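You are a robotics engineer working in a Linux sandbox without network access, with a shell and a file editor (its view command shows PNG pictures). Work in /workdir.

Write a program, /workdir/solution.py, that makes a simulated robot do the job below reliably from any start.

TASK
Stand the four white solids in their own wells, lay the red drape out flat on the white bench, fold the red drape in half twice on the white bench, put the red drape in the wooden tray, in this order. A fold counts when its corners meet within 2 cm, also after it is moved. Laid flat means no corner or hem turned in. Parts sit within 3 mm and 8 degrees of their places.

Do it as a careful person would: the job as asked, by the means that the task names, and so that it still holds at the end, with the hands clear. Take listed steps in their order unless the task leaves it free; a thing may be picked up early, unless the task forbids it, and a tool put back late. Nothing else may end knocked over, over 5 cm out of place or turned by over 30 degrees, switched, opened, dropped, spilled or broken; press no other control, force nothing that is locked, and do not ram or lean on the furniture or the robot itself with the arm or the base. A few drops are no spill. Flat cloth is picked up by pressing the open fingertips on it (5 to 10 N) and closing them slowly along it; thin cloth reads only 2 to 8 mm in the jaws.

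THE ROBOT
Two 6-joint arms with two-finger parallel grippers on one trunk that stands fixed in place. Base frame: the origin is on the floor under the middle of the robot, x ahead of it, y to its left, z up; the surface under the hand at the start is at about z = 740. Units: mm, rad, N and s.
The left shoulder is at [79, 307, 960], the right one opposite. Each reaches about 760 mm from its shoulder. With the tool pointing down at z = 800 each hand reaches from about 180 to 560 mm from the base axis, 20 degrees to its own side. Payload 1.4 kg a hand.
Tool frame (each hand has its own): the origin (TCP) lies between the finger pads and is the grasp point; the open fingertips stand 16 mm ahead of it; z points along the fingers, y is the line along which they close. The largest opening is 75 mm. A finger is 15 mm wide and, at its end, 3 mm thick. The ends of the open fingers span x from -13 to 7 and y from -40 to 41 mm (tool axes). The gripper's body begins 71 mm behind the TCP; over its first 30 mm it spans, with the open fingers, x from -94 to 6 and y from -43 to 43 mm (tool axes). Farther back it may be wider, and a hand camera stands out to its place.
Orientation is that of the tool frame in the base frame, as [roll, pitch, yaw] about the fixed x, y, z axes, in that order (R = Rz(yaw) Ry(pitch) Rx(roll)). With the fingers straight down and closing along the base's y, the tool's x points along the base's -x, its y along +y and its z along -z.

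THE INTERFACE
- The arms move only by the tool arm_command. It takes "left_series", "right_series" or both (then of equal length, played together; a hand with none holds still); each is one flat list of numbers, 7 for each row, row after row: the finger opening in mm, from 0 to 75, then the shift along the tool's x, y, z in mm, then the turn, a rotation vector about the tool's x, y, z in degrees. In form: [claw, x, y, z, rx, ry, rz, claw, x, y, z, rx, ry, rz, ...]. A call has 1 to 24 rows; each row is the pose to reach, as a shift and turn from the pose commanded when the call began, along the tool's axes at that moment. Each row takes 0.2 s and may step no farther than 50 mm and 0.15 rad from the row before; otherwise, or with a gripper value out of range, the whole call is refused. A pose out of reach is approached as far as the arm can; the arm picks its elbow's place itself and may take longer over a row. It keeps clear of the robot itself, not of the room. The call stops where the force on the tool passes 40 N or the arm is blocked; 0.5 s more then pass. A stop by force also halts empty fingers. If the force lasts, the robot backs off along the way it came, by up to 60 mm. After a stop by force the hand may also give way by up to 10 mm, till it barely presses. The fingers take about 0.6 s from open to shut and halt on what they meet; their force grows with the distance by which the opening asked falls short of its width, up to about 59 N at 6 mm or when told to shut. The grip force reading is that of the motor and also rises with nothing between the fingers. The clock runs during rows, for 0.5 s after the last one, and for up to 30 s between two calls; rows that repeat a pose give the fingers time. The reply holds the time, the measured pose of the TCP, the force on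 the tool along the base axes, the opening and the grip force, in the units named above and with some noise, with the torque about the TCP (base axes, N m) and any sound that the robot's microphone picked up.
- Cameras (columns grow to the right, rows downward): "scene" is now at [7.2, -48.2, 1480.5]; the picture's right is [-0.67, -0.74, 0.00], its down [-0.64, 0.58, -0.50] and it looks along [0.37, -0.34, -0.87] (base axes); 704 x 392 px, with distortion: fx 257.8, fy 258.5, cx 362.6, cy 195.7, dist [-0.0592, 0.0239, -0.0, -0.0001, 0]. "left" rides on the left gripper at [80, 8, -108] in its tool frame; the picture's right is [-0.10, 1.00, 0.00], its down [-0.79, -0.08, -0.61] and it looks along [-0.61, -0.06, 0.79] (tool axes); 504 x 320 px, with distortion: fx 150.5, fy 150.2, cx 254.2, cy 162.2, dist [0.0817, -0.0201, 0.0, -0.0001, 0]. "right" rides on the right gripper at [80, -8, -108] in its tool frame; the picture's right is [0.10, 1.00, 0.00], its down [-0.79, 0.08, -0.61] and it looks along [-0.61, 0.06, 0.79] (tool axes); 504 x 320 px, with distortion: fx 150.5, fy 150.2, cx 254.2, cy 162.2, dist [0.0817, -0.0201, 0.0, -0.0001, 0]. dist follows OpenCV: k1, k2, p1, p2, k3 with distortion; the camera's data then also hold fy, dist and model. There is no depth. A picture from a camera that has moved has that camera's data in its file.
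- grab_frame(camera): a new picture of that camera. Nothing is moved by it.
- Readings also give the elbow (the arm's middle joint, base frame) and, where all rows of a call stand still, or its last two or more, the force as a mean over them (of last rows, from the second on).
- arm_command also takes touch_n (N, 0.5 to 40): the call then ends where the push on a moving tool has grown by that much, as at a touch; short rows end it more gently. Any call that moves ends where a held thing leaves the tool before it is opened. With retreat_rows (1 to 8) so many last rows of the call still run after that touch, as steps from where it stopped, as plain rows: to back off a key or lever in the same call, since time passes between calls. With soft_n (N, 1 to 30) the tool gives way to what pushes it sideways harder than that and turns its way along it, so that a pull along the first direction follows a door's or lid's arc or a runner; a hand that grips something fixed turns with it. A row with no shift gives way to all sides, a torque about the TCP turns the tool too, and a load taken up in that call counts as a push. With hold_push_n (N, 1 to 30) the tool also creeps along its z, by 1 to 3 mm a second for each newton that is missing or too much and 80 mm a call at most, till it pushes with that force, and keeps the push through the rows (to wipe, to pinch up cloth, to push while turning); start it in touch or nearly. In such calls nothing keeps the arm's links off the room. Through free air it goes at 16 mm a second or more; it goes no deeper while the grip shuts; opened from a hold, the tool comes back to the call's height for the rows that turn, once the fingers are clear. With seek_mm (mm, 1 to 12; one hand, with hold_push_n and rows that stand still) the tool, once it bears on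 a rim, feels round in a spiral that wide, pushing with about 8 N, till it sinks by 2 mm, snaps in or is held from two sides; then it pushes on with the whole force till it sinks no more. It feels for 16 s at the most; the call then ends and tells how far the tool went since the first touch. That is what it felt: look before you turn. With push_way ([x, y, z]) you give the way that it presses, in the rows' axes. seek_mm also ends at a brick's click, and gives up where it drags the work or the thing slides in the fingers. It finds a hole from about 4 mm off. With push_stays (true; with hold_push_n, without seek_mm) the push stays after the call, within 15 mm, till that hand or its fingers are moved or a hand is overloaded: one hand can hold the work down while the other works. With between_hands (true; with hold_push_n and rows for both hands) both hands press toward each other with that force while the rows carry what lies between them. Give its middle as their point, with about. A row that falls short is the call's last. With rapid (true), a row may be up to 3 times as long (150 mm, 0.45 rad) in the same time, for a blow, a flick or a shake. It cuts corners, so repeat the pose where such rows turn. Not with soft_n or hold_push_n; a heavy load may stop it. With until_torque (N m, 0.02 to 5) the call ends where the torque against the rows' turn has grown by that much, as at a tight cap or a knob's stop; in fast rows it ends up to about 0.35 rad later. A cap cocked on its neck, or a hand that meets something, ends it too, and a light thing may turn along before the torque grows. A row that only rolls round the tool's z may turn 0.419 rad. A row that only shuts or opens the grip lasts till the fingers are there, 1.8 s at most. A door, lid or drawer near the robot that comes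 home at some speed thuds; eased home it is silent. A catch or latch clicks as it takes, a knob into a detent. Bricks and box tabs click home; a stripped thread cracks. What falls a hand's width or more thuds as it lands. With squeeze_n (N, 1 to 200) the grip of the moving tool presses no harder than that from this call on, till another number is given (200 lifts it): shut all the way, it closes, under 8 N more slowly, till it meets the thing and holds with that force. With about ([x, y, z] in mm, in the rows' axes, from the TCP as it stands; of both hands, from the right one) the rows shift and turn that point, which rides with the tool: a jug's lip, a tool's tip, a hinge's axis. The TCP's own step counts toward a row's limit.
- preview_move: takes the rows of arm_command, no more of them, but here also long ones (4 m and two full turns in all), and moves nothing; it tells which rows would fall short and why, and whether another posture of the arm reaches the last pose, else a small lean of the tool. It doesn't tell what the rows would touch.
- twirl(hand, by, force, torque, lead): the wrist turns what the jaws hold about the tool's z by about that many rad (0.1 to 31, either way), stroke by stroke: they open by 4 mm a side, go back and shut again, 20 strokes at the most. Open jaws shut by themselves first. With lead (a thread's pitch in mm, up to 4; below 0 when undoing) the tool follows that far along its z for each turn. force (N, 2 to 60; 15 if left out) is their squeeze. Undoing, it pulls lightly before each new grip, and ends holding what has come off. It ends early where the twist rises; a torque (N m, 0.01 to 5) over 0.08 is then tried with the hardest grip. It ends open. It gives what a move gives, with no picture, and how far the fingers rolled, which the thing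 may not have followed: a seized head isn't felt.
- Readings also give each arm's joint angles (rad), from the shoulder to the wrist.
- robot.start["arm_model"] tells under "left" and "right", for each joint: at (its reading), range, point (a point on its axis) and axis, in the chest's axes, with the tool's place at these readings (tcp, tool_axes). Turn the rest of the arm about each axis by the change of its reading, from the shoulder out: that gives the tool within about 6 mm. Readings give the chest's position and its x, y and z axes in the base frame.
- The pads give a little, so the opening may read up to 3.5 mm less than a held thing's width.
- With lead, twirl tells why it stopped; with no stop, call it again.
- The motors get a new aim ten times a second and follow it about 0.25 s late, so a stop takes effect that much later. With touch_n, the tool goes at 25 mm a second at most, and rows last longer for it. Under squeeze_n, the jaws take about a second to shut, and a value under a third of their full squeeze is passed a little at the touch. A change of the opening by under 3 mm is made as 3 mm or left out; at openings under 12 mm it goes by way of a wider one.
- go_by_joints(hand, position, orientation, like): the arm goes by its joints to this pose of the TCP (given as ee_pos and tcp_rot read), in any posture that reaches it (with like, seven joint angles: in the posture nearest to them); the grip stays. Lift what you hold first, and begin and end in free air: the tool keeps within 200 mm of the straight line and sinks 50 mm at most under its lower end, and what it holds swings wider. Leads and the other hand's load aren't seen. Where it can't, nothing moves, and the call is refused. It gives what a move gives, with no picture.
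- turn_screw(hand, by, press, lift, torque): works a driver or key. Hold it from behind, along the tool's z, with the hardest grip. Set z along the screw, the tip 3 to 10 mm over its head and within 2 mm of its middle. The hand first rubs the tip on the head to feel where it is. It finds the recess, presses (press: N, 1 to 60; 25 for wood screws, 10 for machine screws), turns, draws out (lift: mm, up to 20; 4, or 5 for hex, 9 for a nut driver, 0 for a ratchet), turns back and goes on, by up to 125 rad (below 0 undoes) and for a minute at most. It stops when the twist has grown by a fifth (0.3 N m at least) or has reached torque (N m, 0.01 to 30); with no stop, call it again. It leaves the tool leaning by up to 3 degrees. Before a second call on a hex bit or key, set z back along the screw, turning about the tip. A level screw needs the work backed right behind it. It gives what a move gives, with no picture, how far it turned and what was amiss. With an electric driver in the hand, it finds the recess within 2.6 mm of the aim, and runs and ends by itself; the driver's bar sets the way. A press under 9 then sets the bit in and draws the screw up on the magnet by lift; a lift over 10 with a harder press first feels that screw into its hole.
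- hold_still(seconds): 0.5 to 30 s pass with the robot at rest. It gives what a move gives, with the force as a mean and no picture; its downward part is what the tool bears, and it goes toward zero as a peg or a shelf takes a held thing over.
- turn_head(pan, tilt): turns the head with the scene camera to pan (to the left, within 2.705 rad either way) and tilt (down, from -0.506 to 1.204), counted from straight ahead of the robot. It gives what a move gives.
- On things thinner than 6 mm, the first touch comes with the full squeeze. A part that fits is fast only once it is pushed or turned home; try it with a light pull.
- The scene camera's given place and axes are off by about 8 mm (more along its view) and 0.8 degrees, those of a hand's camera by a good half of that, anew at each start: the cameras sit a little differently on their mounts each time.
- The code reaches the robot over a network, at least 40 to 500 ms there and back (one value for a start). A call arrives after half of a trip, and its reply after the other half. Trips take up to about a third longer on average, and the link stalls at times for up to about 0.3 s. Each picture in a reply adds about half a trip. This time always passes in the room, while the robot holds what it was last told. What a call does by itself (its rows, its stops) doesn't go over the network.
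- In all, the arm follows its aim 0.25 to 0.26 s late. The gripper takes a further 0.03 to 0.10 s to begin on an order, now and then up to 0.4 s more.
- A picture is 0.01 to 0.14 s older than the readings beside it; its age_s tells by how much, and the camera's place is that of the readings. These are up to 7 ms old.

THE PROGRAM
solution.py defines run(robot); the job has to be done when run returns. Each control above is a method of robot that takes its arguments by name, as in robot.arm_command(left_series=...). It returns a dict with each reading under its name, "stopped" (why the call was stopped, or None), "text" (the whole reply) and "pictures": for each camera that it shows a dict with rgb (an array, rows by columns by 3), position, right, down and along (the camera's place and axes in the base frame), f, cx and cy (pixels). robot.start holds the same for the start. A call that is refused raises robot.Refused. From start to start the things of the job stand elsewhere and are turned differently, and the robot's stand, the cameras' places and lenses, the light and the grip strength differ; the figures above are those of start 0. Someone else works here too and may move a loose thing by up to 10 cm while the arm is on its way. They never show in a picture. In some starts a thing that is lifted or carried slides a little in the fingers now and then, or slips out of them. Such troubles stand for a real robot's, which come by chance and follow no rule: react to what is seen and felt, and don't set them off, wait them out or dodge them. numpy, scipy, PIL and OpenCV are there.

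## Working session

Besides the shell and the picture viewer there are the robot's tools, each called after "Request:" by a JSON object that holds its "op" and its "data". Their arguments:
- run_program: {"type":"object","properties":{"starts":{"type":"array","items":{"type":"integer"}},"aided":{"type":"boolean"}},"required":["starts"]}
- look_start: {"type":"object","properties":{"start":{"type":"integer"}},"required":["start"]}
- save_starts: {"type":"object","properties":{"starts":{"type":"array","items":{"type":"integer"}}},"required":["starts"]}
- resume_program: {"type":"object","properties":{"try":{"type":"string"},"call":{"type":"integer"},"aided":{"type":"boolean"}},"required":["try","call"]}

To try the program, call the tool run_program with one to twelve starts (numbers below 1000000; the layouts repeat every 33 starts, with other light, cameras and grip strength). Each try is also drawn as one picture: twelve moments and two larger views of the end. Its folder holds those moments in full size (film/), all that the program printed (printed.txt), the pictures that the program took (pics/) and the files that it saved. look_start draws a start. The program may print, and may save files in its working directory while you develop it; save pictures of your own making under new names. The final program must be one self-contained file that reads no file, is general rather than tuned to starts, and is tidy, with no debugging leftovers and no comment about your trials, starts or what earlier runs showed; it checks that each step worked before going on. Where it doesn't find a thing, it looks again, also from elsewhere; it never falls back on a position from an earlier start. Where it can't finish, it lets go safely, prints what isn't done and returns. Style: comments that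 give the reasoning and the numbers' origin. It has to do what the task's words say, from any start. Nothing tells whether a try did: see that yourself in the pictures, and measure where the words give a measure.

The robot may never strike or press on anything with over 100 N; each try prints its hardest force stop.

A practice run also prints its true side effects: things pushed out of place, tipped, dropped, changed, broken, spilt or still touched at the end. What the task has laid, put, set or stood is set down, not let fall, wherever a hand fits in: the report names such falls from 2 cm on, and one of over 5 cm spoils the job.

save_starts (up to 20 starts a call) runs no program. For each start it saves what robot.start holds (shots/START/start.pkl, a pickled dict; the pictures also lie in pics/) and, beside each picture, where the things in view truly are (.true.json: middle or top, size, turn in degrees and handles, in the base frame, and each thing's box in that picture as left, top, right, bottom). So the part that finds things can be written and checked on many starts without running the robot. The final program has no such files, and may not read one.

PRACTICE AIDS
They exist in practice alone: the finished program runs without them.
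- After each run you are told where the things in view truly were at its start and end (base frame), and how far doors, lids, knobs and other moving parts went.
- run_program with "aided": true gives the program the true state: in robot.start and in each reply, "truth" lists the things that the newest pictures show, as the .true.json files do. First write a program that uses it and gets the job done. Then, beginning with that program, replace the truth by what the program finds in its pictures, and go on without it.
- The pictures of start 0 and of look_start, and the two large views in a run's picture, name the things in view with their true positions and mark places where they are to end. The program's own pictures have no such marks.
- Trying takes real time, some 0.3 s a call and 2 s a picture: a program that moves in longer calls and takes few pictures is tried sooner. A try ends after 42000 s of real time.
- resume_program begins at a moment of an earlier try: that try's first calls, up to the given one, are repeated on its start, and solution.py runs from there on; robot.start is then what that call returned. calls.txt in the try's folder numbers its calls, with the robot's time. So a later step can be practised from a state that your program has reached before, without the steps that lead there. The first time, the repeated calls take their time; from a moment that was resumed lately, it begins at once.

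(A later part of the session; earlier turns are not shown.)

```bash
cd /workdir; cat src/75_hands.py
```

```text
# -------------------------------------------------------- handling the drape

FINGERTIP = np.array([0.0, 0.0, TIP])
TIP_HALF = 7.0  # half the length of a fingertip's end
PRESS = 7.0  # N
FIRM = 10.0  # N; with less, the wrist's friction can keep one of two open fingers off the cloth
LIGHT = 4.0  # N; this gathers only the top layer
EMPTY = 0.6  # shut fingers read 0 mm, with one layer between them 1.4 mm or more


class Pinch:
    """Where the two fingertips come down: the inner one on the cloth, where it stays, and the
    outer one on the bench beside it, from where it shoves the edge against the other."""

    span = 58.0
    tipped = 0.033  # rad; the outer finger stands 2 mm lower, so that no edge gets under it
    drift = 0.5     # the share of the span by which the hand moves as it shuts
    rise = 0.0      # the height of the point midway between the fingertips

    def __init__(self, inner, way, merit=0.0, span=None):
        self.inner, self.way, self.merit, self.span = at_height(inner, BENCH_Z), way, merit, span or self.span
        self.p, self.outer = self.inner - self.span / 2 * way, self.inner - self.span * way
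        self.yaw = heading(way) + np.pi / 2


class Pleat(Pinch):
    """A pinch with both fingertips on the cloth.

    The cloth keeps the crease of a pinch, so that an edge stays turned in after it.
    A pleat, though, can be drawn flat again by the fingers that made it.
    """

    span, tipped = 56.0, 0.0
    drift = 0.35   # a hand that is ahead of its fingers rocks onto the inner one
    margin = 16.0  # from the hems to the outer fingertip, which may land 8 mm off
    depth = span + margin


class CornerPleat(Pleat):
    """A short pleat, for a corner that juts out of a heap by little."""

    span, margin = 48.0, 10.0


class DiagonalPleat(Pleat):
    """A pleat across a corner; two of them are opened by pulling the corners apart."""

    span, margin = 58.0, 28.0


class Toe(DiagonalPleat):
    """The fingers of such a pleat when it is open again; only the outer one bears on the cloth."""

    tipped, drift = 0.12, 0.0
    rise = DiagonalPleat.span / 2 * np.sin(tipped)


class Parting(Pleat):
    """Fingertips that have opened on the cloth; the inner one pins it, and the outer one draws it taut."""

    span, tipped, drift = 68.0, -0.01, 0.5


class MiddlePleat(Pleat):
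    """A pleat that both fingers gather alike, so that its ridge forms midway."""

    span, drift = 50.0, 0.0


class Scoop(Pinch):
    """Slanted fingers, of which the outer one slides under an edge that stands up, 2 mm over the bench."""

    span, tipped = 40.0, 0.55
    rise = 2 + span / 2 * np.sin(tipped)


class TrayParting(Parting):
    """The same on the folded drape in the tray."""

    tipped, rise = 0.0, 7.0


class Dab(Pinch):
    """Shut fingertips that only press on the cloth."""

    span, tipped = 0.0, 0.0


class Spread(Dab):
    """Open fingertips that only press on the cloth."""

    span = 74.0


def dabs(place, way):
    """Ways to press shut fingertips on a place."""
    return [Dab(place, rz(turn) @ way) for turn in np.arange(4) * np.pi / 4]


def diagonal_pleat(corner, hems, kind=DiagonalPleat):
    """A pleat whose crest cuts a corner off, given the ways of the two hems from there."""
    way = unit(hems[0] + hems[1])
    return kind(corner + (kind.margin + kind.span) * way, way)


def hem_ways(left, right):
    """The ways of the two hems from either end of a third, as seen from outside the cloth."""
    along = unit(right - left)
    return [(way, np.cross(UP, along)) for way in (along, -along)]


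def middle_pleats(left, right, margins=(Pleat.margin, Pleat.margin), kind=MiddlePleat):
    """Pleats at both ends of a line along which the drape is to be lifted."""
    along = unit(right - left)
    away = np.cross(UP, along)
    return [kind(end + margin * way + kind.span / 2 * away, away)
            for end, way, margin in zip((left, right), (along, -along), margins)]


SKEWS = np.radians(np.arange(-45, 46, 15))
BITE = 30.0


def tip_pinches(point, hems, across):
    """Ways to pinch a tip of the cloth; it hangs best from fingers that close across the lifted edge."""
    middle = unit(hems[0] + hems[1])
    # From here on the cloth is wide enough for a fingertip that is a few millimetres off.
    base = point + min(14 / norm(np.cross(middle, hems[0])), 30) * middle
    return [Pinch(base + BITE * way, way, 0.2 * way @ across) for way in (rz(skew) @ middle for skew in SKEWS)]


def corner_pleats(point, hems, across):
    """Ways to pleat a true corner, so far from its tip that the cloth's weight opens the crease again."""
    lifted, side = sorted(hems, key=lambda hem: hem @ across)
    outer = point + Pleat.margin * lifted + CornerPleat.margin * side
    return [CornerPleat(outer + CornerPleat.span * way, way, way @ side - 0.6)
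            for way in (unit(side + share * lifted) for share in (0.0, 0.25, 0.55, 1.0))]


class Grip:
    """A way for an arm to stand on a pinch."""

    def __init__(self, arm, pinch, yaw, lean):
        self.arm, self.pinch, self.yaw, self.lean = arm, pinch, yaw, lean
        self.R = turn_matrix(pinch.tipped * np.cross(pinch.way, UP)) @ tool_turn(yaw, lean)
        self.facing = np.sign(self.R[:, 1] @ pinch.way)  # which of the fingers is the inner one
        self.merit = pinch.merit - 0.3 * lean ** 2
        self.q = arm.joints(*self.pose())

    def turns_into(self, other):
        """Whether the hand gets from this grip to another with the same finger inside, by the short way round."""
        return (self.arm, self.facing) == (other.arm, other.facing) and abs(self.yaw - other.yaw) < 2.2

    def pose(self, height=0.0, shut=False):
        """The tool's pose with the lowest corners of its fingertips so high over the bench."""
        lowest = FINGERTIP - [TIP_HALF * np.clip(8 * self.R[2, 0], -1, 1), 0, 0]
        middle = self.pinch.p + shut * self.pinch.drift * self.pinch.span * self.pinch.way - self.R @ FINGERTIP
        return at_height(middle, BENCH_Z + self.pinch.rise + height - self.R[2] @ lowest), self.R


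def resampled(points, count):
    """So many points at even steps along a broken line, its first point left out."""
    return spread_over(points, count, np.cumsum(np.append(0, norm(np.diff(points, axis=0)) + 1e-6)))


def give_way(wishes, tilts, obstacles=()):
    """Tilt hands about their fingertips ({arm: (place, turn)}) no more than reach, obstacles and each other demand.

    The search begins at tilts, a rotation vector for each hand. Gives the new
    tilts, the joint angles by hand, and by how much the worst margin falls short.
    """
    def poses(x):
        turns = [turn_matrix(tilt) @ R for tilt, (_, R) in zip(x.reshape(-1, 3), wishes.values())]
        return {arm: (tip - R @ FINGERTIP, R) for R, (arm, (tip, _)) in zip(turns, wishes.items())}

    def joints(x):
        return {arm.hand: arm.joints(*pose) for arm, pose in poses(x).items()}

    def lacks(x):
        margins = [arm.leeways(*pose) - 0.1 for arm, pose in poses(x).items()]
        for p, R in poses(x).values():
            balls = OPEN_HAND[BEHIND_FINGERS]
            margins += [[(thing.gap(p + balls[:, :3] @ R.T) - balls[:, 3] - 12).min() / 100] for thing in obstacles]
        if len(wishes) == 2:
            margins.append([(arms_gap(**joints(x)) - ARMS_APART) / 150])
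        return np.maximum(-np.concatenate(margins), 0)

    def residuals(x):
        # A twist about the vertical wrinkles the cloth more than a tilt does.
        return np.concatenate([x * np.tile([1, 1, 1.5], len(wishes)), 0.7 * (x - tilts), 15 * lacks(x)])

    if tilts.any() or lacks(tilts).any():
        tilts = least_squares(lambda x: residuals(x - 1), tilts + 1, diff_step=2e-3, ftol=1e-2, xtol=1e-3,
                              x_scale=0.1, max_nfev=25).x.round(3) - 1
    return tilts, joints(tilts), lacks(tilts).max()


def tilted(toward, degrees):
    """The turn that takes the top of an upright hand that way."""
    return turn_matrix(np.radians(degrees) * np.cross(UP, toward))


def openings(grips):
    return {grip.arm: grip.pinch.span for grip in grips}


def fingertips(pose):
    return pose[0] + pose[1] @ FINGERTIP


class Hands:
    """Pinching, carrying and releasing cloth."""

    def __init__(self, cell):
        self.cell = cell
        self.held = {}     # the grip of each arm that holds cloth
        self.bearing = {}  # the turn that is wished for its hand
        self.tilt = {}     # and how that has given way

    def obstacles(self, tray):
        """What the hands must keep clear of; of the tray, only its walls."""
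        walls = [TRAY_WALL.at(tray.place(136 * level(side)), tray.R @ rz(side)) for side in np.arange(4) * np.pi / 2]
        return walls + [thing for thing in self.cell.obstacles(but=SHEET) if thing is not self.cell.tray]

    def grips(self, arm, pinches, tray=None):
        """The grips of an arm on any of the pinches that are within its reach, the best first."""
        grips, obstacles, balls = [], self.obstacles(tray or self.cell.tray), hand_balls(pinches[0].span)
        balls = balls[balls[:, 2] < 0]  # the fingertips are meant to touch the bench
        pinches = [pinch for pinch in pinches if min(
            thing.gap(np.linspace(pinch.outer, pinch.inner, 4) + 6 * UP).min() for thing in obstacles) > 15]
        for pinch, flip in itertools.product(pinches, (0, np.pi)):
            azimuth = heading(pinch.p - arm.shoulder)
            for lean in LEANS:
                grip = Grip(arm, pinch, azimuth + wrap(pinch.yaw + flip - azimuth), lean)
                ease = self.cell.ease(arm, *grip.pose(), balls, obstacles)
                grip.merit += min(ease, 0.45) - 0.03 * abs(grip.yaw - azimuth)
                grips += [grip] * bool(ease > 0.05)
        return sorted(grips, key=lambda grip: -grip.merit)

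    def pair(self, for_left, for_right, suits=bool, tray=None):
        """The best grips of both hands, on their choices of pinches, that keep the arms apart, or None."""
        lefts = list(filter(suits, self.grips(self.cell.left, for_left, tray)))
        pairs = itertools.product(lefts, lefts and filter(suits, self.grips(self.cell.right, for_right, tray)))
        for pair in sorted(pairs, key=lambda pair: -pair[0].merit - pair[1].merit)[:8000]:
            if (arms_gap(pair[0].q, pair[1].q) > ARMS_APART
                    and arms_gap(*(grip.arm.joints(*grip.pose(LIFT)) for grip in pair)) > ARMS_APART):
                return pair
        return None

    def toes(self, ends):
        """The fingers on the ends of a hem that has been set down."""
        return [[diagonal_pleat(end, hems, Toe)] for end, hems in zip(ends, hem_ways(*ends))]

    def hem_pair(self, pleats, goals):
        """Grips on the ends of a hem with which it can be set down again at goals, or None."""
        landings = [grip for arm, toes in zip(self.cell.arms, self.toes(goals)) for grip in self.grips(arm, toes)]
        return self.pair(*zip(pleats), lambda grip: any(grip.turns_into(landing) for landing in landings))

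    def hover(self, grips):
        self.cell.travel_all({grip.arm: grip.pose(LIFT) for grip in grips}, claw=openings(grips), rest=0)
        self.cell.play({grip.arm: grip.arm.line(*grip.pose(40), 20) for grip in grips})

    def approach(self, grips, outline):
        """Bring the hands over their pinches, and see that the drape still lies as in outline."""
        cell = self.cell
        self.hover(grips)
        views = [cell.look(grip.arm) for grip in grips]
        shares = [outline.agreement(view, grip.pinch.p) for grip, view in zip(grips, views)]
        for grip, view in zip(grips, views): show(view, [], "over" + grip.arm.hand[0], [outline.points[::3], [grip.pinch.inner, grip.pinch.outer]], 1)  # dev
        for grip, share in zip(grips, shares): print("   agreement %.2f" % share, grip.arm.hand, grip.pinch.inner[:2], np.degrees([grip.yaw, grip.lean]).round(), "%.2f" % grip.merit, type(grip.pinch).__name__)  # dev
        if min(shares) < 0.75:
            # Glare can hide the cloth's colour from a hand's camera, so the head has the last word.
            view = cell.glance()
            if min(outline.agreement(view, grip.pinch.p) for grip in grips) < 0.88:
                raise Moved("the drape no longer lies where it was seen")
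            self.hover(grips)

    def press(self, grips, force, within=np.inf):
        """Set the fingertips down, within so many mm along the line on which they close, and press them on.

        Under the push the cloth goes along with them, so it is the first touch that counts.
        """
        cell, arms = self.cell, [grip.arm for grip in grips]
        cell.play({grip.arm: grip.arm.line(*grip.pose(30), 20, rows=3) for grip in grips}, claw=openings(grips))
        cell.settle(arms, tries=2)
        # A push that begins in the air would swing the soft hand aside.
        cell.play({grip.arm: grip.arm.line(*grip.pose(-1), 5) for grip in grips}, rest=1)
        if any(arm.pose[0][2] > arm.goal[0][2] + 18 for arm in arms):
            raise Moved("a finger has landed on something")
        print("   touch", *[arm.pose[0] - arm.goal[0] for arm in arms])  # dev
        for _ in range(4):
            misses = {grip: (grip.pinch.p - fingertips(grip.arm.pose)) @ grip.pinch.way for grip in grips}
            if within < 99: print("   misses", np.array(list(misses.values())))  # dev
            aims = {grip.arm: grip.arm.goal[0] + 0.7 * miss * grip.pinch.way
                    for grip, miss in misses.items() if abs(miss) > within}
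            if not aims:
                break
            cell.play({arm: arm.line(arm.goal[0] + 8 * UP, rows=2) + [arm.joints(aim + 20 * UP, arm.goal[1])] * 2
                       for arm, aim in aims.items()}, rest=0)
            cell.play({arm: arm.line(aim, step=5) for arm, aim in aims.items()}, rest=1)
        cell.play({arm: arm.line(arm.goal[0] + UP, rows=3) for arm in arms}, push=-force * UP)
        for grip in grips:
            self.bearing[grip.arm], self.tilt[grip.arm] = grip.R, np.zeros(3)

    def pinch(self, grips, force):
        """Press the open fingertips down, close them slowly and lift them a little.

        It takes the force only to start the pleat; at the end it would draw in more cloth than was meant.
        """
        cell, arms = self.cell, [grip.arm for grip in grips]
        self.press(grips, force)
        for arm in arms: print("   pressed", arm.hand, arm.pose[0] - arm.goal[0], arm.force)  # dev
        self.held.update({grip.arm: grip for grip in grips})
        cell.play({grip.arm: grip.arm.line(*grip.pose(shut=True), rows=10) for grip in grips},
                  push=-0.65 * force * UP, claw=0.0)
        for arm in arms: print("   shut", arm.hand, arm.pose[0] - arm.goal[0], arm.force)  # dev
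        cell.play({grip.arm: grip.arm.line(*grip.pose(15, shut=True), 7) for grip in grips})
        print("   widths", [arm.width for arm in arms], "call", SPY[0].calls)  # dev

    def scoop(self, grips, far):
        """Set the fingers down, advance them so far and shut them."""
        cell, arms = self.cell, [grip.arm for grip in grips]
        cell.play({grip.arm: grip.arm.line(*grip.pose(25), 20, rows=2) for grip in grips}, claw=openings(grips))
        cell.settle(arms, tries=2)
        cell.play({grip.arm: grip.arm.line(*grip.pose(), 6) for grip in grips}, rest=0)
        cell.play({grip.arm: grip.arm.line(grip.arm.goal[0] + far * grip.pinch.way, step=6) for grip in grips})
        print("   scoop", *[g.arm.pose[0] - g.arm.goal[0] for g in grips]); trace(cell, "under", look=cell.right)  # dev
        cell.stay(arms, 6, claw=0.0)
        for grip in grips:
            self.held[grip.arm], self.bearing[grip.arm], self.tilt[grip.arm] = grip, grip.R, np.zeros(3)
        if any(arm.width < EMPTY for arm in arms):
            raise Moved("the fingers got no cloth")

    def carry(self, ways, turn=np.eye(3), step=25.0, **options):
        """Take the fingertips along broken lines ({arm: points}) while the hands turn by a matrix, or by one each.

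        Cloth doesn't mind a twist, so the hands give way as far as the arms need it.
        """
        lines = [[fingertips(arm.goal), *points] for arm, points in ways.items()]
        vectors = {arm: turn_vector(turn[arm] if isinstance(turn, dict) else turn) for arm in ways}
        count = int(max(*150 * norm(list(vectors.values())),
                        *(norm(np.diff(line, axis=0)).sum() for line in lines)) / step) + 1
        tilts, rows = np.concatenate([self.tilt[arm] for arm in ways]), []
        worst = 0  # dev
        for t, *places in zip(np.arange(1, count + 1) / count, *(resampled(line, count) for line in lines)):
            near = [thing for thing in self.cell.obstacles(but=SHEET) if thing.gap(np.array(places)).min() < 180]
            tilts, joints, lack = give_way({arm: (p, turn_matrix(t * vectors[arm]) @ self.bearing[arm])
                                            for arm, p in zip(ways, places)}, tilts, near)
            worst = max(worst, lack)  # dev
            if lack > 0.2:
                print("   lack %.2f" % lack, places, np.degrees(tilts).round())  # dev
                raise Failed("the hands cannot carry the drape that way")
            rows.append(joints)
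        if worst > 0.02 or abs(tilts).max() > 0.5: print("   lack %.2f" % worst, np.degrees(tilts).round())  # dev
        for arm, tilt in zip(ways, tilts.reshape(-1, 3)):
            self.tilt[arm], self.bearing[arm] = tilt, turn_matrix(vectors[arm]) @ self.bearing[arm]
        self.cell.play({arm: [row[arm.hand] for row in rows] for arm in ways}, **options)
        if any(arm.claw == 0 and arm.width < EMPTY for arm in self.held):
            raise Failed("the drape has slipped from the fingers")

    def can_hold(self, ways):
        """Whether the hands, borne as they are, get to the ends of these ways."""
        tilts = np.concatenate([self.tilt[arm] for arm in ways])
        tilts, _, lack = give_way({arm: (way[-1], self.bearing[arm]) for arm, way in ways.items()}, tilts)
        return lack < 0.03 and norm(tilts.reshape(-1, 3)).max() < 1.4

    def slide_plan(self, start, end, turn):
        """The best grips at both ends of a slide, during which the hand turns."""
        plans = []
        for arm, way in itertools.product(self.cell.arms, np.arange(4) * np.pi / 4):
            ends = [self.grips(arm, [Spread(p + Spread.span / 2 * level(yaw), level(yaw))])
                    for p, yaw in ((start, way), (end, way + turn))]
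            plans += [(a.merit + b.merit, a, b) for a, b in itertools.product(*ends) if abs(b.yaw - a.yaw - turn) < 1]
        if not plans:
            raise Failed("no hand can slide the folded drape there")
        return max(plans, key=first)[1:]

    def slide(self, outline, start, end, turn):
        """Press two spread fingertips on the folded drape and take it along the bench."""
        start, end = self.slide_plan(start, end, turn)
        self.approach([start], outline)
        self.press([start], 4)
        count = int(max(norm(end.pinch.p - start.pinch.p) / 12, abs(end.yaw - start.yaw) / 0.08)) + 2
        knots = spread_over([(grip.yaw, grip.lean, *grip.pinch.p) for grip in (start, end)], count)
        rows = [Grip(start.arm, Dab(p, level(yaw + np.pi / 2)), yaw, lean).q for yaw, lean, *p in knots]
        self.cell.play({start.arm: rows}, push=-3 * UP)
        print("   slid", start.arm.pose[0] - start.arm.goal[0], start.arm.force, np.degrees(turn_vector(start.arm.pose[1] @ start.arm.goal[1].T)))  # dev
        self.cell.move(start.arm, start.arm.goal[0] + LIFT * UP, step=12, rest=0)

    @property
    def span(self):
        """How far the fingertips of the two hands are apart."""
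        return norm(fingertips(self.cell.left.pose) - fingertips(self.cell.right.pose))

    def raise_both(self, height, rest=2):
        self.carry({arm: [fingertips(arm.goal) + height * UP] for arm in self.cell.arms}, step=16, rest=rest)

    def tauten(self, left, right):
        """Press on two places along one thread and pull them apart. Across the threads, a pull would ruck the cloth up."""
        cell, along = self.cell, unit(left - right)
        grips, outward = self.pair(dabs(left, along), dabs(right, along)), dict(zip(cell.arms, (along, -along)))
        if grips:
            self.hover(grips)
            self.press(grips, 6.0)
            was = self.span  # dev
            cell.play({arm: arm.line(arm.goal[0] + 12 * way, rows=5) for arm, way in outward.items()},
                      push={arm: 6.0 * (0.5 * way - UP) for arm, way in outward.items()})
            print("   pulled %.0f" % (self.span - was), *[(arm.pose[0] - arm.goal[0]) for arm in cell.arms])  # dev
            self.ease_off(outward)

    def ease_off(self, outward):
        """End a pull ({arm: its way}) and rise; hands that rose while pulling would snatch the cloth along."""
        self.cell.play({arm: arm.line(arm.goal[0] - 4 * way, rows=2) for arm, way in outward.items()}, push=-3 * UP, rest=0)
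        self.cell.play({arm: arm.line(arm.goal[0] + LIFT * UP, step=15) for arm in outward}, rest=0)

    def iron(self, ends, span, force, outline):
        """Press the fingertips down so far apart, and open them to the grips ends."""
        cell = self.cell
        grips = [Grip(end.arm, type(end.pinch)(end.pinch.inner, end.pinch.way, span=span), end.yaw, end.lean) for end in ends]
        self.approach(grips, outline)
        self.press(grips, force)
        cell.play({end.arm: end.arm.line(end.pose()[0], rows=10) for end in ends}, push=-force * UP, claw=Parting.span)
        print("   ironed", *[(g.arm.pose[0] - g.arm.goal[0], g.arm.force, "tilt %.1f" % np.degrees(g.facing * g.arm.pose[1][2, 1])) for g in ends])  # dev
        cell.play({end.arm: end.arm.line(end.pose(LIFT)[0], step=15) for end in ends}, rest=0)

    def abreast(self, frame, span, *stations):
        """Ways for both hands, span apart, through stations (x, z) of a frame."""
        return {arm: [frame.place(np.array([x, side * span / 2, z])) for x, z in stations]
                for arm, side in zip(self.cell.arms, (1, -1))}

    def landing(self, ends):
        """The grips in which the hands that hold a hem leave its ends at these places."""
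        grips = self.pair(*self.toes(ends), lambda grip: self.held[grip.arm].turns_into(grip))
        if not grips:
            raise Failed("the hem cannot be set down there")
        return grips

    def turns_to(self, bearings):
        return {arm: R @ self.bearing[arm].T for arm, R in bearings.items()}

    def set_down(self, grips, span):
        """Bring the pleated corners down from the far side, press on their flaps and draw them apart.

        The fingers land pointing outward while they close in a little, which splays the flaps out.
        """
        cell, inner = self.cell, np.array([grip.pinch.inner for grip in grips])
        along = unit(inner[0] - inner[1])
        frame = SHEET.at(inner.mean(0), rz(heading(along) - np.pi / 2))
        splayed = {grip.arm: tilted(grip.pinch.way, 35) @ grip.R for grip in grips}
        self.carry(self.abreast(frame, span, (62, 52)), self.turns_to(splayed), step=20, rest=0)
        self.carry(self.abreast(frame, span, (42, 34)), step=12, rest=0)
        self.carry(self.abreast(frame, span - 20, (40, 8)), step=8, rest=0)
        self.held, outward = {}, dict(zip(cell.arms, (along, -along)))
        pushes = {grip.arm: -PRESS * (UP + 0.4 * grip.pinch.way) for grip in grips}

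        def slide(apart, station, **options):
            places = self.abreast(frame, apart, station)
            return {grip.arm: grip.arm.line(places[grip.arm][0] - grip.R @ FINGERTIP, grip.R, **options) for grip in grips}

        cell.play(slide(span - 20, (36, -1), step=25))
        cell.stay(cell.arms, 2, push=-PRESS * UP, rest=0)
        trace(cell, "set", frame, False)  # dev
        cell.play(slide(span, (0, -1), step=9), push=pushes, rest=0)
        cell.play(slide(span + 14, (-20, Toe.rise - 1), rows=9), Toe.span, pushes, rest=0)
        trace(cell, "opened", frame, False)  # dev
        was = norm(cell.left.pose[0] - cell.right.pose[0])  # dev
        cell.play({arm: arm.line(arm.goal[0] + 8 * way, rows=3) for arm, way in outward.items()},
                  push={arm: PRESS * (0.5 * way - UP) for arm, way in outward.items()})
        print("   tauten %.0f" % (norm(cell.left.pose[0] - cell.right.pose[0]) - was), *[(arm.pose[0] - arm.goal[0], arm.force) for arm in cell.arms])  # dev
        self.ease_off(outward)

    def release(self, toward, opening=50.0, comb=()):
        """Open toward one side only, so that the finger that bears on the cloth doesn't drag it, and rise.

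        The pinched hem stands up between the fingers and would topple back. To comb it flat,
        the fingertips first pass points that are given from where they are, with heights over the bench.
        """
        opened, ways, middle = {}, {}, np.mean([arm.goal[0] for arm in self.held], 0)
        for arm in self.held:
            p, R = arm.goal
            out = opening / 2 * R[:, 1] * np.sign(R[:, 1] @ (toward + 0.5 * unit(p - middle)))
            opened[arm] = [fingertips(arm.goal) + out + 2 * max(0.0, -out[2]) * UP]
            foot = at_height(opened[arm][0], BENCH_Z + abs(out[2]) + TIP_HALF * abs(R[2, 0]))
            ways[arm] = opened[arm] + [foot + point for point in comb]
        self.carry(opened, step=6, claw=opening)
        self.carry({arm: way + [way[-1] + LIFT * UP] for arm, way in ways.items()}, step=10 if len(comb) else 20)
        self.held = {}

    def give_up(self, site):
        """After a mishap: lower what is still held onto the site, and get the hands clear."""
        cell = self.cell
        self.held = {arm: grip for arm, grip in self.held.items() if arm.claw == 0 and arm.width > EMPTY}
        idle = [arm for arm in cell.arms if arm not in self.held]
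        try:
            if idle:
                cell.let_go(idle, Pinch.span)
                cell.park(idle)
            if self.held:
                tips = {arm: fingertips(arm.goal) for arm in self.held}
                middle = np.mean(list(tips.values()), 0)
                # Cloth that hangs is drawn out over the site; cloth that lies is left there.
                way = [at_height(middle, BENCH_Z + 20)]
                if middle[2] > CLEAR_Z:
                    way = site.place(np.array([[-60, 0, middle[2] - BENCH_Z], [130, 0, 20]]))
                self.carry({arm: tip - middle + np.array(way) for arm, tip in tips.items()}, step=20)
                self.release(site.R[:, 0])
        except Failed as trouble:
            print(f"Letting go where the hands are: {trouble}.")
            for arm in cell.arms:
                arm.claw = Pinch.span
            cell.back_off(cell.arms)
            self.held = {}

    def stretch(self, most):
        """Draw the hands apart till the cloth between them is taut; gives their distance."""
        left, right = arms = self.cell.arms
        while True:
            ends = [fingertips(arm.goal) for arm in arms]
            asked, span = norm(ends[0] - ends[1]), self.span
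            if asked - span > 18 or asked > most:
                print("   stretch %.0f %.0f" % (asked, span))  # dev
                return span
            out = 10 * unit(ends[0] - ends[1])
            self.carry({left: [ends[0] + out], right: [ends[1] - out]})
```

```bash
cd /workdir; cat src/80_spread.py
```

```text
# ------------------------------------------------------- spreading the drape

ROUNDS = 45  # of laying and stroking together
BLUNT = 10.0  # blur alone rounds a corner off by up to so much
CORNER = 0.3
HANG = DRAPE - 28          # how much of the drape hangs from a pinched edge
PLEATED_HANG = DRAPE - 48  # and from a pleated hem
DEEP = 120.0  # so much cloth beyond a grip weighs enough to open its crease in the next lay


def near_hem(sheet):
    """The left and the right end of the side of a prism that faces the robot."""
    return sheet.place(sheet.corners[1:3])


def is_spread(quad):
    """Whether all four hems lie out, whatever the corners look like."""
    return quad.outline.area > 0.82 * DRAPE ** 2 and abs(quad.lengths - DRAPE).max() < 50 and quad.waves.max() < 35


def flaw(quad):
    """How far the drape is from flat; above 1, a ridge or a corner would spoil the folds."""
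    diagonals = norm(quad.corners[:2] - quad.corners[2:])
    return max((DRAPE - quad.lengths.min()) / 15, np.ptp(diagonals) / 18, quad.blunt.max() / BLUNT, quad.waves.max() / 10)


class Spreading:
    """The second step: from a heap to a flat square.

    Two tips of the outline are lifted, pulled apart and drawn over the bench, till a whole
    hem trails out. Then the drape is lifted by that hem and laid again.
    """

    def __init__(self, hands):
        self.cell, self.hands, self.site = hands.cell, hands, None
        self.by_hem = 0      # how often on end it has been laid by a hem
        self.last_held = []  # where the hands let go
        self.missed = []     # where they have got no hold since then
        self.folded = False  # whether folds that went wrong are to be undone

    def run(self):
        cell, hands, tolerance = self.cell, self.hands, 1.0
        for _ in range(ROUNDS):
            view, site = cell.glance(), self.site
            self.site = clear_site(cell, site)
            quad = Quad(Outline(view if self.site is site else cell.glance()), self.site.yaw)
            drape("spread"); keep(cell, site=(self.site.p, self.site.R), by_hem=self.by_hem); show(quad.outline.view, [], "spread", [quad.outline.points])  # dev
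            self.folded &= quad.outline.area < 0.6 * DRAPE ** 2
            try:
                if is_spread(quad):
                    print("   flaw %.2f" % flaw(quad), norm(quad.corners[:2] - quad.corners[2:])); sides("spread")  # dev
                    if flaw(quad) < tolerance:
                        return self.tauten_hems(quad)
                    # The head's camera may see it a little small, however well it lies.
                    tolerance = min(1.5, tolerance + 0.12)
                if _ == ROUNDS - 1: break  # dev
                grips, turn, by_hem = self.choose(quad)
                self.missed += [grip.pinch.inner for grip in grips]
                self.take(grips, quad.outline)
                self.by_hem = by_hem * (self.by_hem + 1)
                if by_hem:
                    self.lay_by_hem()
                elif len(grips) == 2:
                    self.lay(turn, HANG - DEEP * isinstance(grips[0].pinch, MiddlePleat))
                else:
                    self.trail(*grips)
                self.missed = []
                self.last_held = [at_height(fingertips(grip.arm.goal), BENCH_Z) for grip in grips] * (len(grips) == 2)
            except Failed as trouble:
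                print(f"Taking the drape anew: {trouble}.")
                hands.give_up(self.site)
        raise Failed("the drape would not lie flat")

    def tauten_hems(self, quad):
        """Pull the wrinkles out of the two hems that the first fold lays on each other."""
        for side, ends in (3, [0, 3]), (1, [1, 2]):
            if quad.lengths[side] < DRAPE - 3:
                self.hands.tauten(*(corner - 22 * (quad.out[side] + quad.out[other])
                                    for corner, other in zip(quad.corners[ends], (0, 2))))

    def landing(self):
        """Where the ends of a hem are set down: on the site's near side, or as little beyond as both hands need."""
        places = (near_hem(self.site) + shift * self.site.R[:, 0] for shift in range(0, 61, 10))
        return next((ends for ends in places if self.hands.pair(*self.hands.toes(ends))), near_hem(self.site))

    def promise(self, tip):
        """A factor that makes a tip the less worth trying, the more often it has been tried in vain."""
        return 0.3 ** sum(norm(tip.p - p) < 60 for p in self.missed)

    def pairs(self, outline):
        """Pairs of tips, anticlockwise, by how likely they are to be the ends of one hem."""
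        pairs = []
        for a, b in itertools.permutations(outline.tips(), 2):
            span, way = norm(b.p - a.p), unit(b.p - a.p)
            edge = outline.run(a.index, (b.index - a.index) % len(outline.points) * OUTLINE_STEP)
            bulge = np.cross(edge - a.p, way)[:, 2]
            straight = 1 / (1 + (bulge.max() / 20) ** 2 + (bulge.min() / 40) ** 2)
            merit = (a.cornerness + 0.2) * (b.cornerness + 0.2) * straight * min(span / DRAPE, 2 - span / DRAPE) ** 2
            # The same grips would only give the same shape again.
            if self.last_held and cdist([a.p, b.p], self.last_held).min(1).max() < 70:
                merit *= 0.1 + 0.5 * a.cornerness * b.cornerness
            merit *= self.promise(a) * self.promise(b)
            if span > 170 and len(edge) < 0.55 * len(outline.points):
                pairs.append((merit * self.cell.chance.uniform(0.7, 1), a, b))
        return sorted(pairs, key=first, reverse=True)

    def turn(self, left, right):
        """The turn that lines two places up with the site."""
        return wrap(self.site.yaw + np.pi / 2 - heading(left - right))

    def tip_grips(self, left, right, across):
        return self.hands.pair(*((corner_pleats if CORNER < tip.cornerness or self.folded else tip_pinches)(
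            tip.p, tip.hems, across) for tip in (left, right)))

    def choose(self, quad):
        """The grips for the next lay, the turn that lines them up with the site, and whether they hold a hem."""
        for grips, turn, by_hem in self.choices(quad):
            if grips and abs(turn) < 1.9:
                return grips, turn, by_hem
        raise Failed("no part of the drape is within reach")

    def choices(self, quad):
        hands, outline, pairs = self.hands, quad.outline, self.pairs(quad.outline)[:12]
        if outline.area < 0.38 * DRAPE ** 2 and len(self.missed) < 4 and not self.last_held:
            # A gathered square keeps its hems round the outside, so the heap's front is about one hem.
            back, leftward = self.cell.bench.R.T[:2]
            a, b = outline.end(leftward - back), outline.end(-leftward - 0.2 * back)
            a.cornerness, b.cornerness = 1.0, 0.0
            yield self.tip_grips(a, b, back), self.turn(a.p, b.p), False
        if is_spread(quad) and len(self.missed) < 4:
            near = quad.corners[1:3]
            if self.by_hem < 3 and quad.blunt.max() < BLUNT:
                tips = near + np.maximum(quad.blunt[1:3, None], 0) * unit(quad.p - near)
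                yield hands.hem_pair([diagonal_pleat(*end) for end in zip(tips, hem_ways(*near))], self.landing()), self.turn(*near), True
            # The bench only brushes out the corners that are turned under, so the drape is laid on its other face.
            yield hands.pair(*zip(middle_pleats(*near + DEEP * unit(quad.corners[[0, 3]] - near)))), self.turn(*near), False
        if self.by_hem < 2 and not self.folded:
            for _, a, b in pairs:
                lack, (worse, better) = abs(norm(b.p - a.p) - DRAPE + 8), sorted((a.cornerness, b.cornerness))
                if self.promise(a) * (max(15 * worse, better) if lack < 25 else worse) > CORNER and lack < 130:
                    pleats = [diagonal_pleat(tip.p, hems if lack < 25 else tip.hems)
                              for tip, hems in zip((a, b), hem_ways(a.p, b.p))]
                    yield hands.hem_pair(pleats, self.landing()), self.turn(a.p, b.p), True
        best = 0.0, None, 0.0
        for merit, a, b in pairs:
            across = np.cross(UP, unit(b.p - a.p))
            for left, right in ((a, b), (b, a)):
                turn = self.turn(left.p, right.p)
                grips = merit > best[0] and abs(turn) < 1.9 and self.tip_grips(left, right, across)
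                if grips:
                    # Fingers that close along the lifted edge curl the hems beside it.
                    share = np.prod([0.3 + 0.7 * (grip.pinch.way @ across) ** 4 for grip in grips])
                    print("  pair %.3f %.2f" % (merit, share), [(t.p[:2].round().tolist(), round(float(t.cornerness), 2), is_corner(t.p)) for t in (left, right)])  # dev
                    best = max(best, (merit * share * (1 - 0.15 * turn ** 2), grips, turn), key=first)
        yield *best[1:], False
        for tip in sorted(outline.tips(), reverse=True,
                          key=lambda tip: self.promise(tip) * (tip.cornerness + self.cell.chance.uniform(0, 0.5))):
            yield hands.grips(self.cell.nearest_arm(tip.p), tip_pinches(tip.p, tip.hems, np.zeros(3)))[:1], 0.0, False

    def take(self, grips, outline):
        """Pinch; a hand that gets nothing tries again farther in, as a raised tip looks farther out than it is."""
        hands = self.hands
        hands.approach(grips, outline)
        force = LIGHT if self.folded else FIRM
        hands.pinch(grips, force)
        for grip in grips:
            if grip.arm.width < EMPTY:
                deeper = type(grip.pinch)(grip.pinch.inner + 15 * grip.pinch.way, grip.pinch.way)
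                hands.pinch([Grip(grip.arm, deeper, grip.yaw, grip.lean)], force + 2)
                if grip.arm.width < EMPTY:
                    raise Moved("the fingers got no cloth")

    def lay(self, turn, hang):
        """Lift the drape clear, pull it taut and draw it away over the bench, so that its free corners come to lie near."""
        cell, hands, site = self.cell, self.hands, self.site
        hands.raise_both(120, rest=0)
        hands.carry(hands.abreast(site, hands.span, (-40, hang + 45)), rz(turn), step=35)
        span = hands.stretch(560)
        hands.carry(hands.abreast(site, span, (-190, hang + 22)), rest=4)
        hands.carry(hands.abreast(site, min(span, DRAPE), (-130, hang - 20), (115, 45), (130, 25)), step=28)
        hands.release(site.R[:, 0])

    def lay_by_hem(self):
        """The same toward the robot, so that it lands with the same face up and the pleats can be opened again."""
        hands, site = self.hands, self.site
        grips = hands.landing(self.landing())
        # The cloth hangs flat from fingers that close square to it and point along its diagonals.
        hanging = {grip.arm: tilted(side * site.R[:, 1], 45) @ rz(side * np.pi / 4) @ grip.R
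                   for grip, side in zip(grips, (1, -1))}
        hands.raise_both(120, rest=0)
        hands.carry(hands.abreast(site, hands.span, (40, PLEATED_HANG + 45)), hands.turns_to(hanging), step=35)
        span = hands.stretch(520)
        x = self.run_up(span)
        hands.carry(hands.abreast(site, span, (x, PLEATED_HANG + 22), (x, PLEATED_HANG)), rest=4)
        trace(self.cell, "hang", site, False)  # dev
        hands.set_down(grips, span)

    def run_up(self, span):
        """How far out on the site a hem can be held up; the longer the way back, the tauter the drape lands."""
        cell, site = self.cell, self.site
        for x in range(310, 210, -20):
            sheet = site.at(site.place((x - HALF) * level(0)))
            corners = sheet.place(sheet.corners)
            # The lower hem hangs some 15 mm narrower on either side than it lies.
            room = min(cell.edge_gap(corners).min() + 25, cell.wall_gap(corners, 0) + 5, room_round(sheet, [cell.holder]) + 5)
            print("   run up", x, "room %.0f" % room)  # dev
            if room > 0 and self.hands.can_hold(self.hands.abreast(site, span, (x, PLEATED_HANG + 22))):
                return x
        return 210

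    def trail(self, grip):
        """With one hand, string the drape out across the site, where both hands get at it."""
        side = -SIDE[grip.arm.hand]
        way = self.site.place(np.array([[0, -60 * side, HANG], [0, 170 * side, 20]]))
        self.hands.carry({grip.arm: [fingertips(grip.arm.goal) + 200 * UP, *way]}, step=20)
        self.hands.release(side * self.site.R[:, 1])
```

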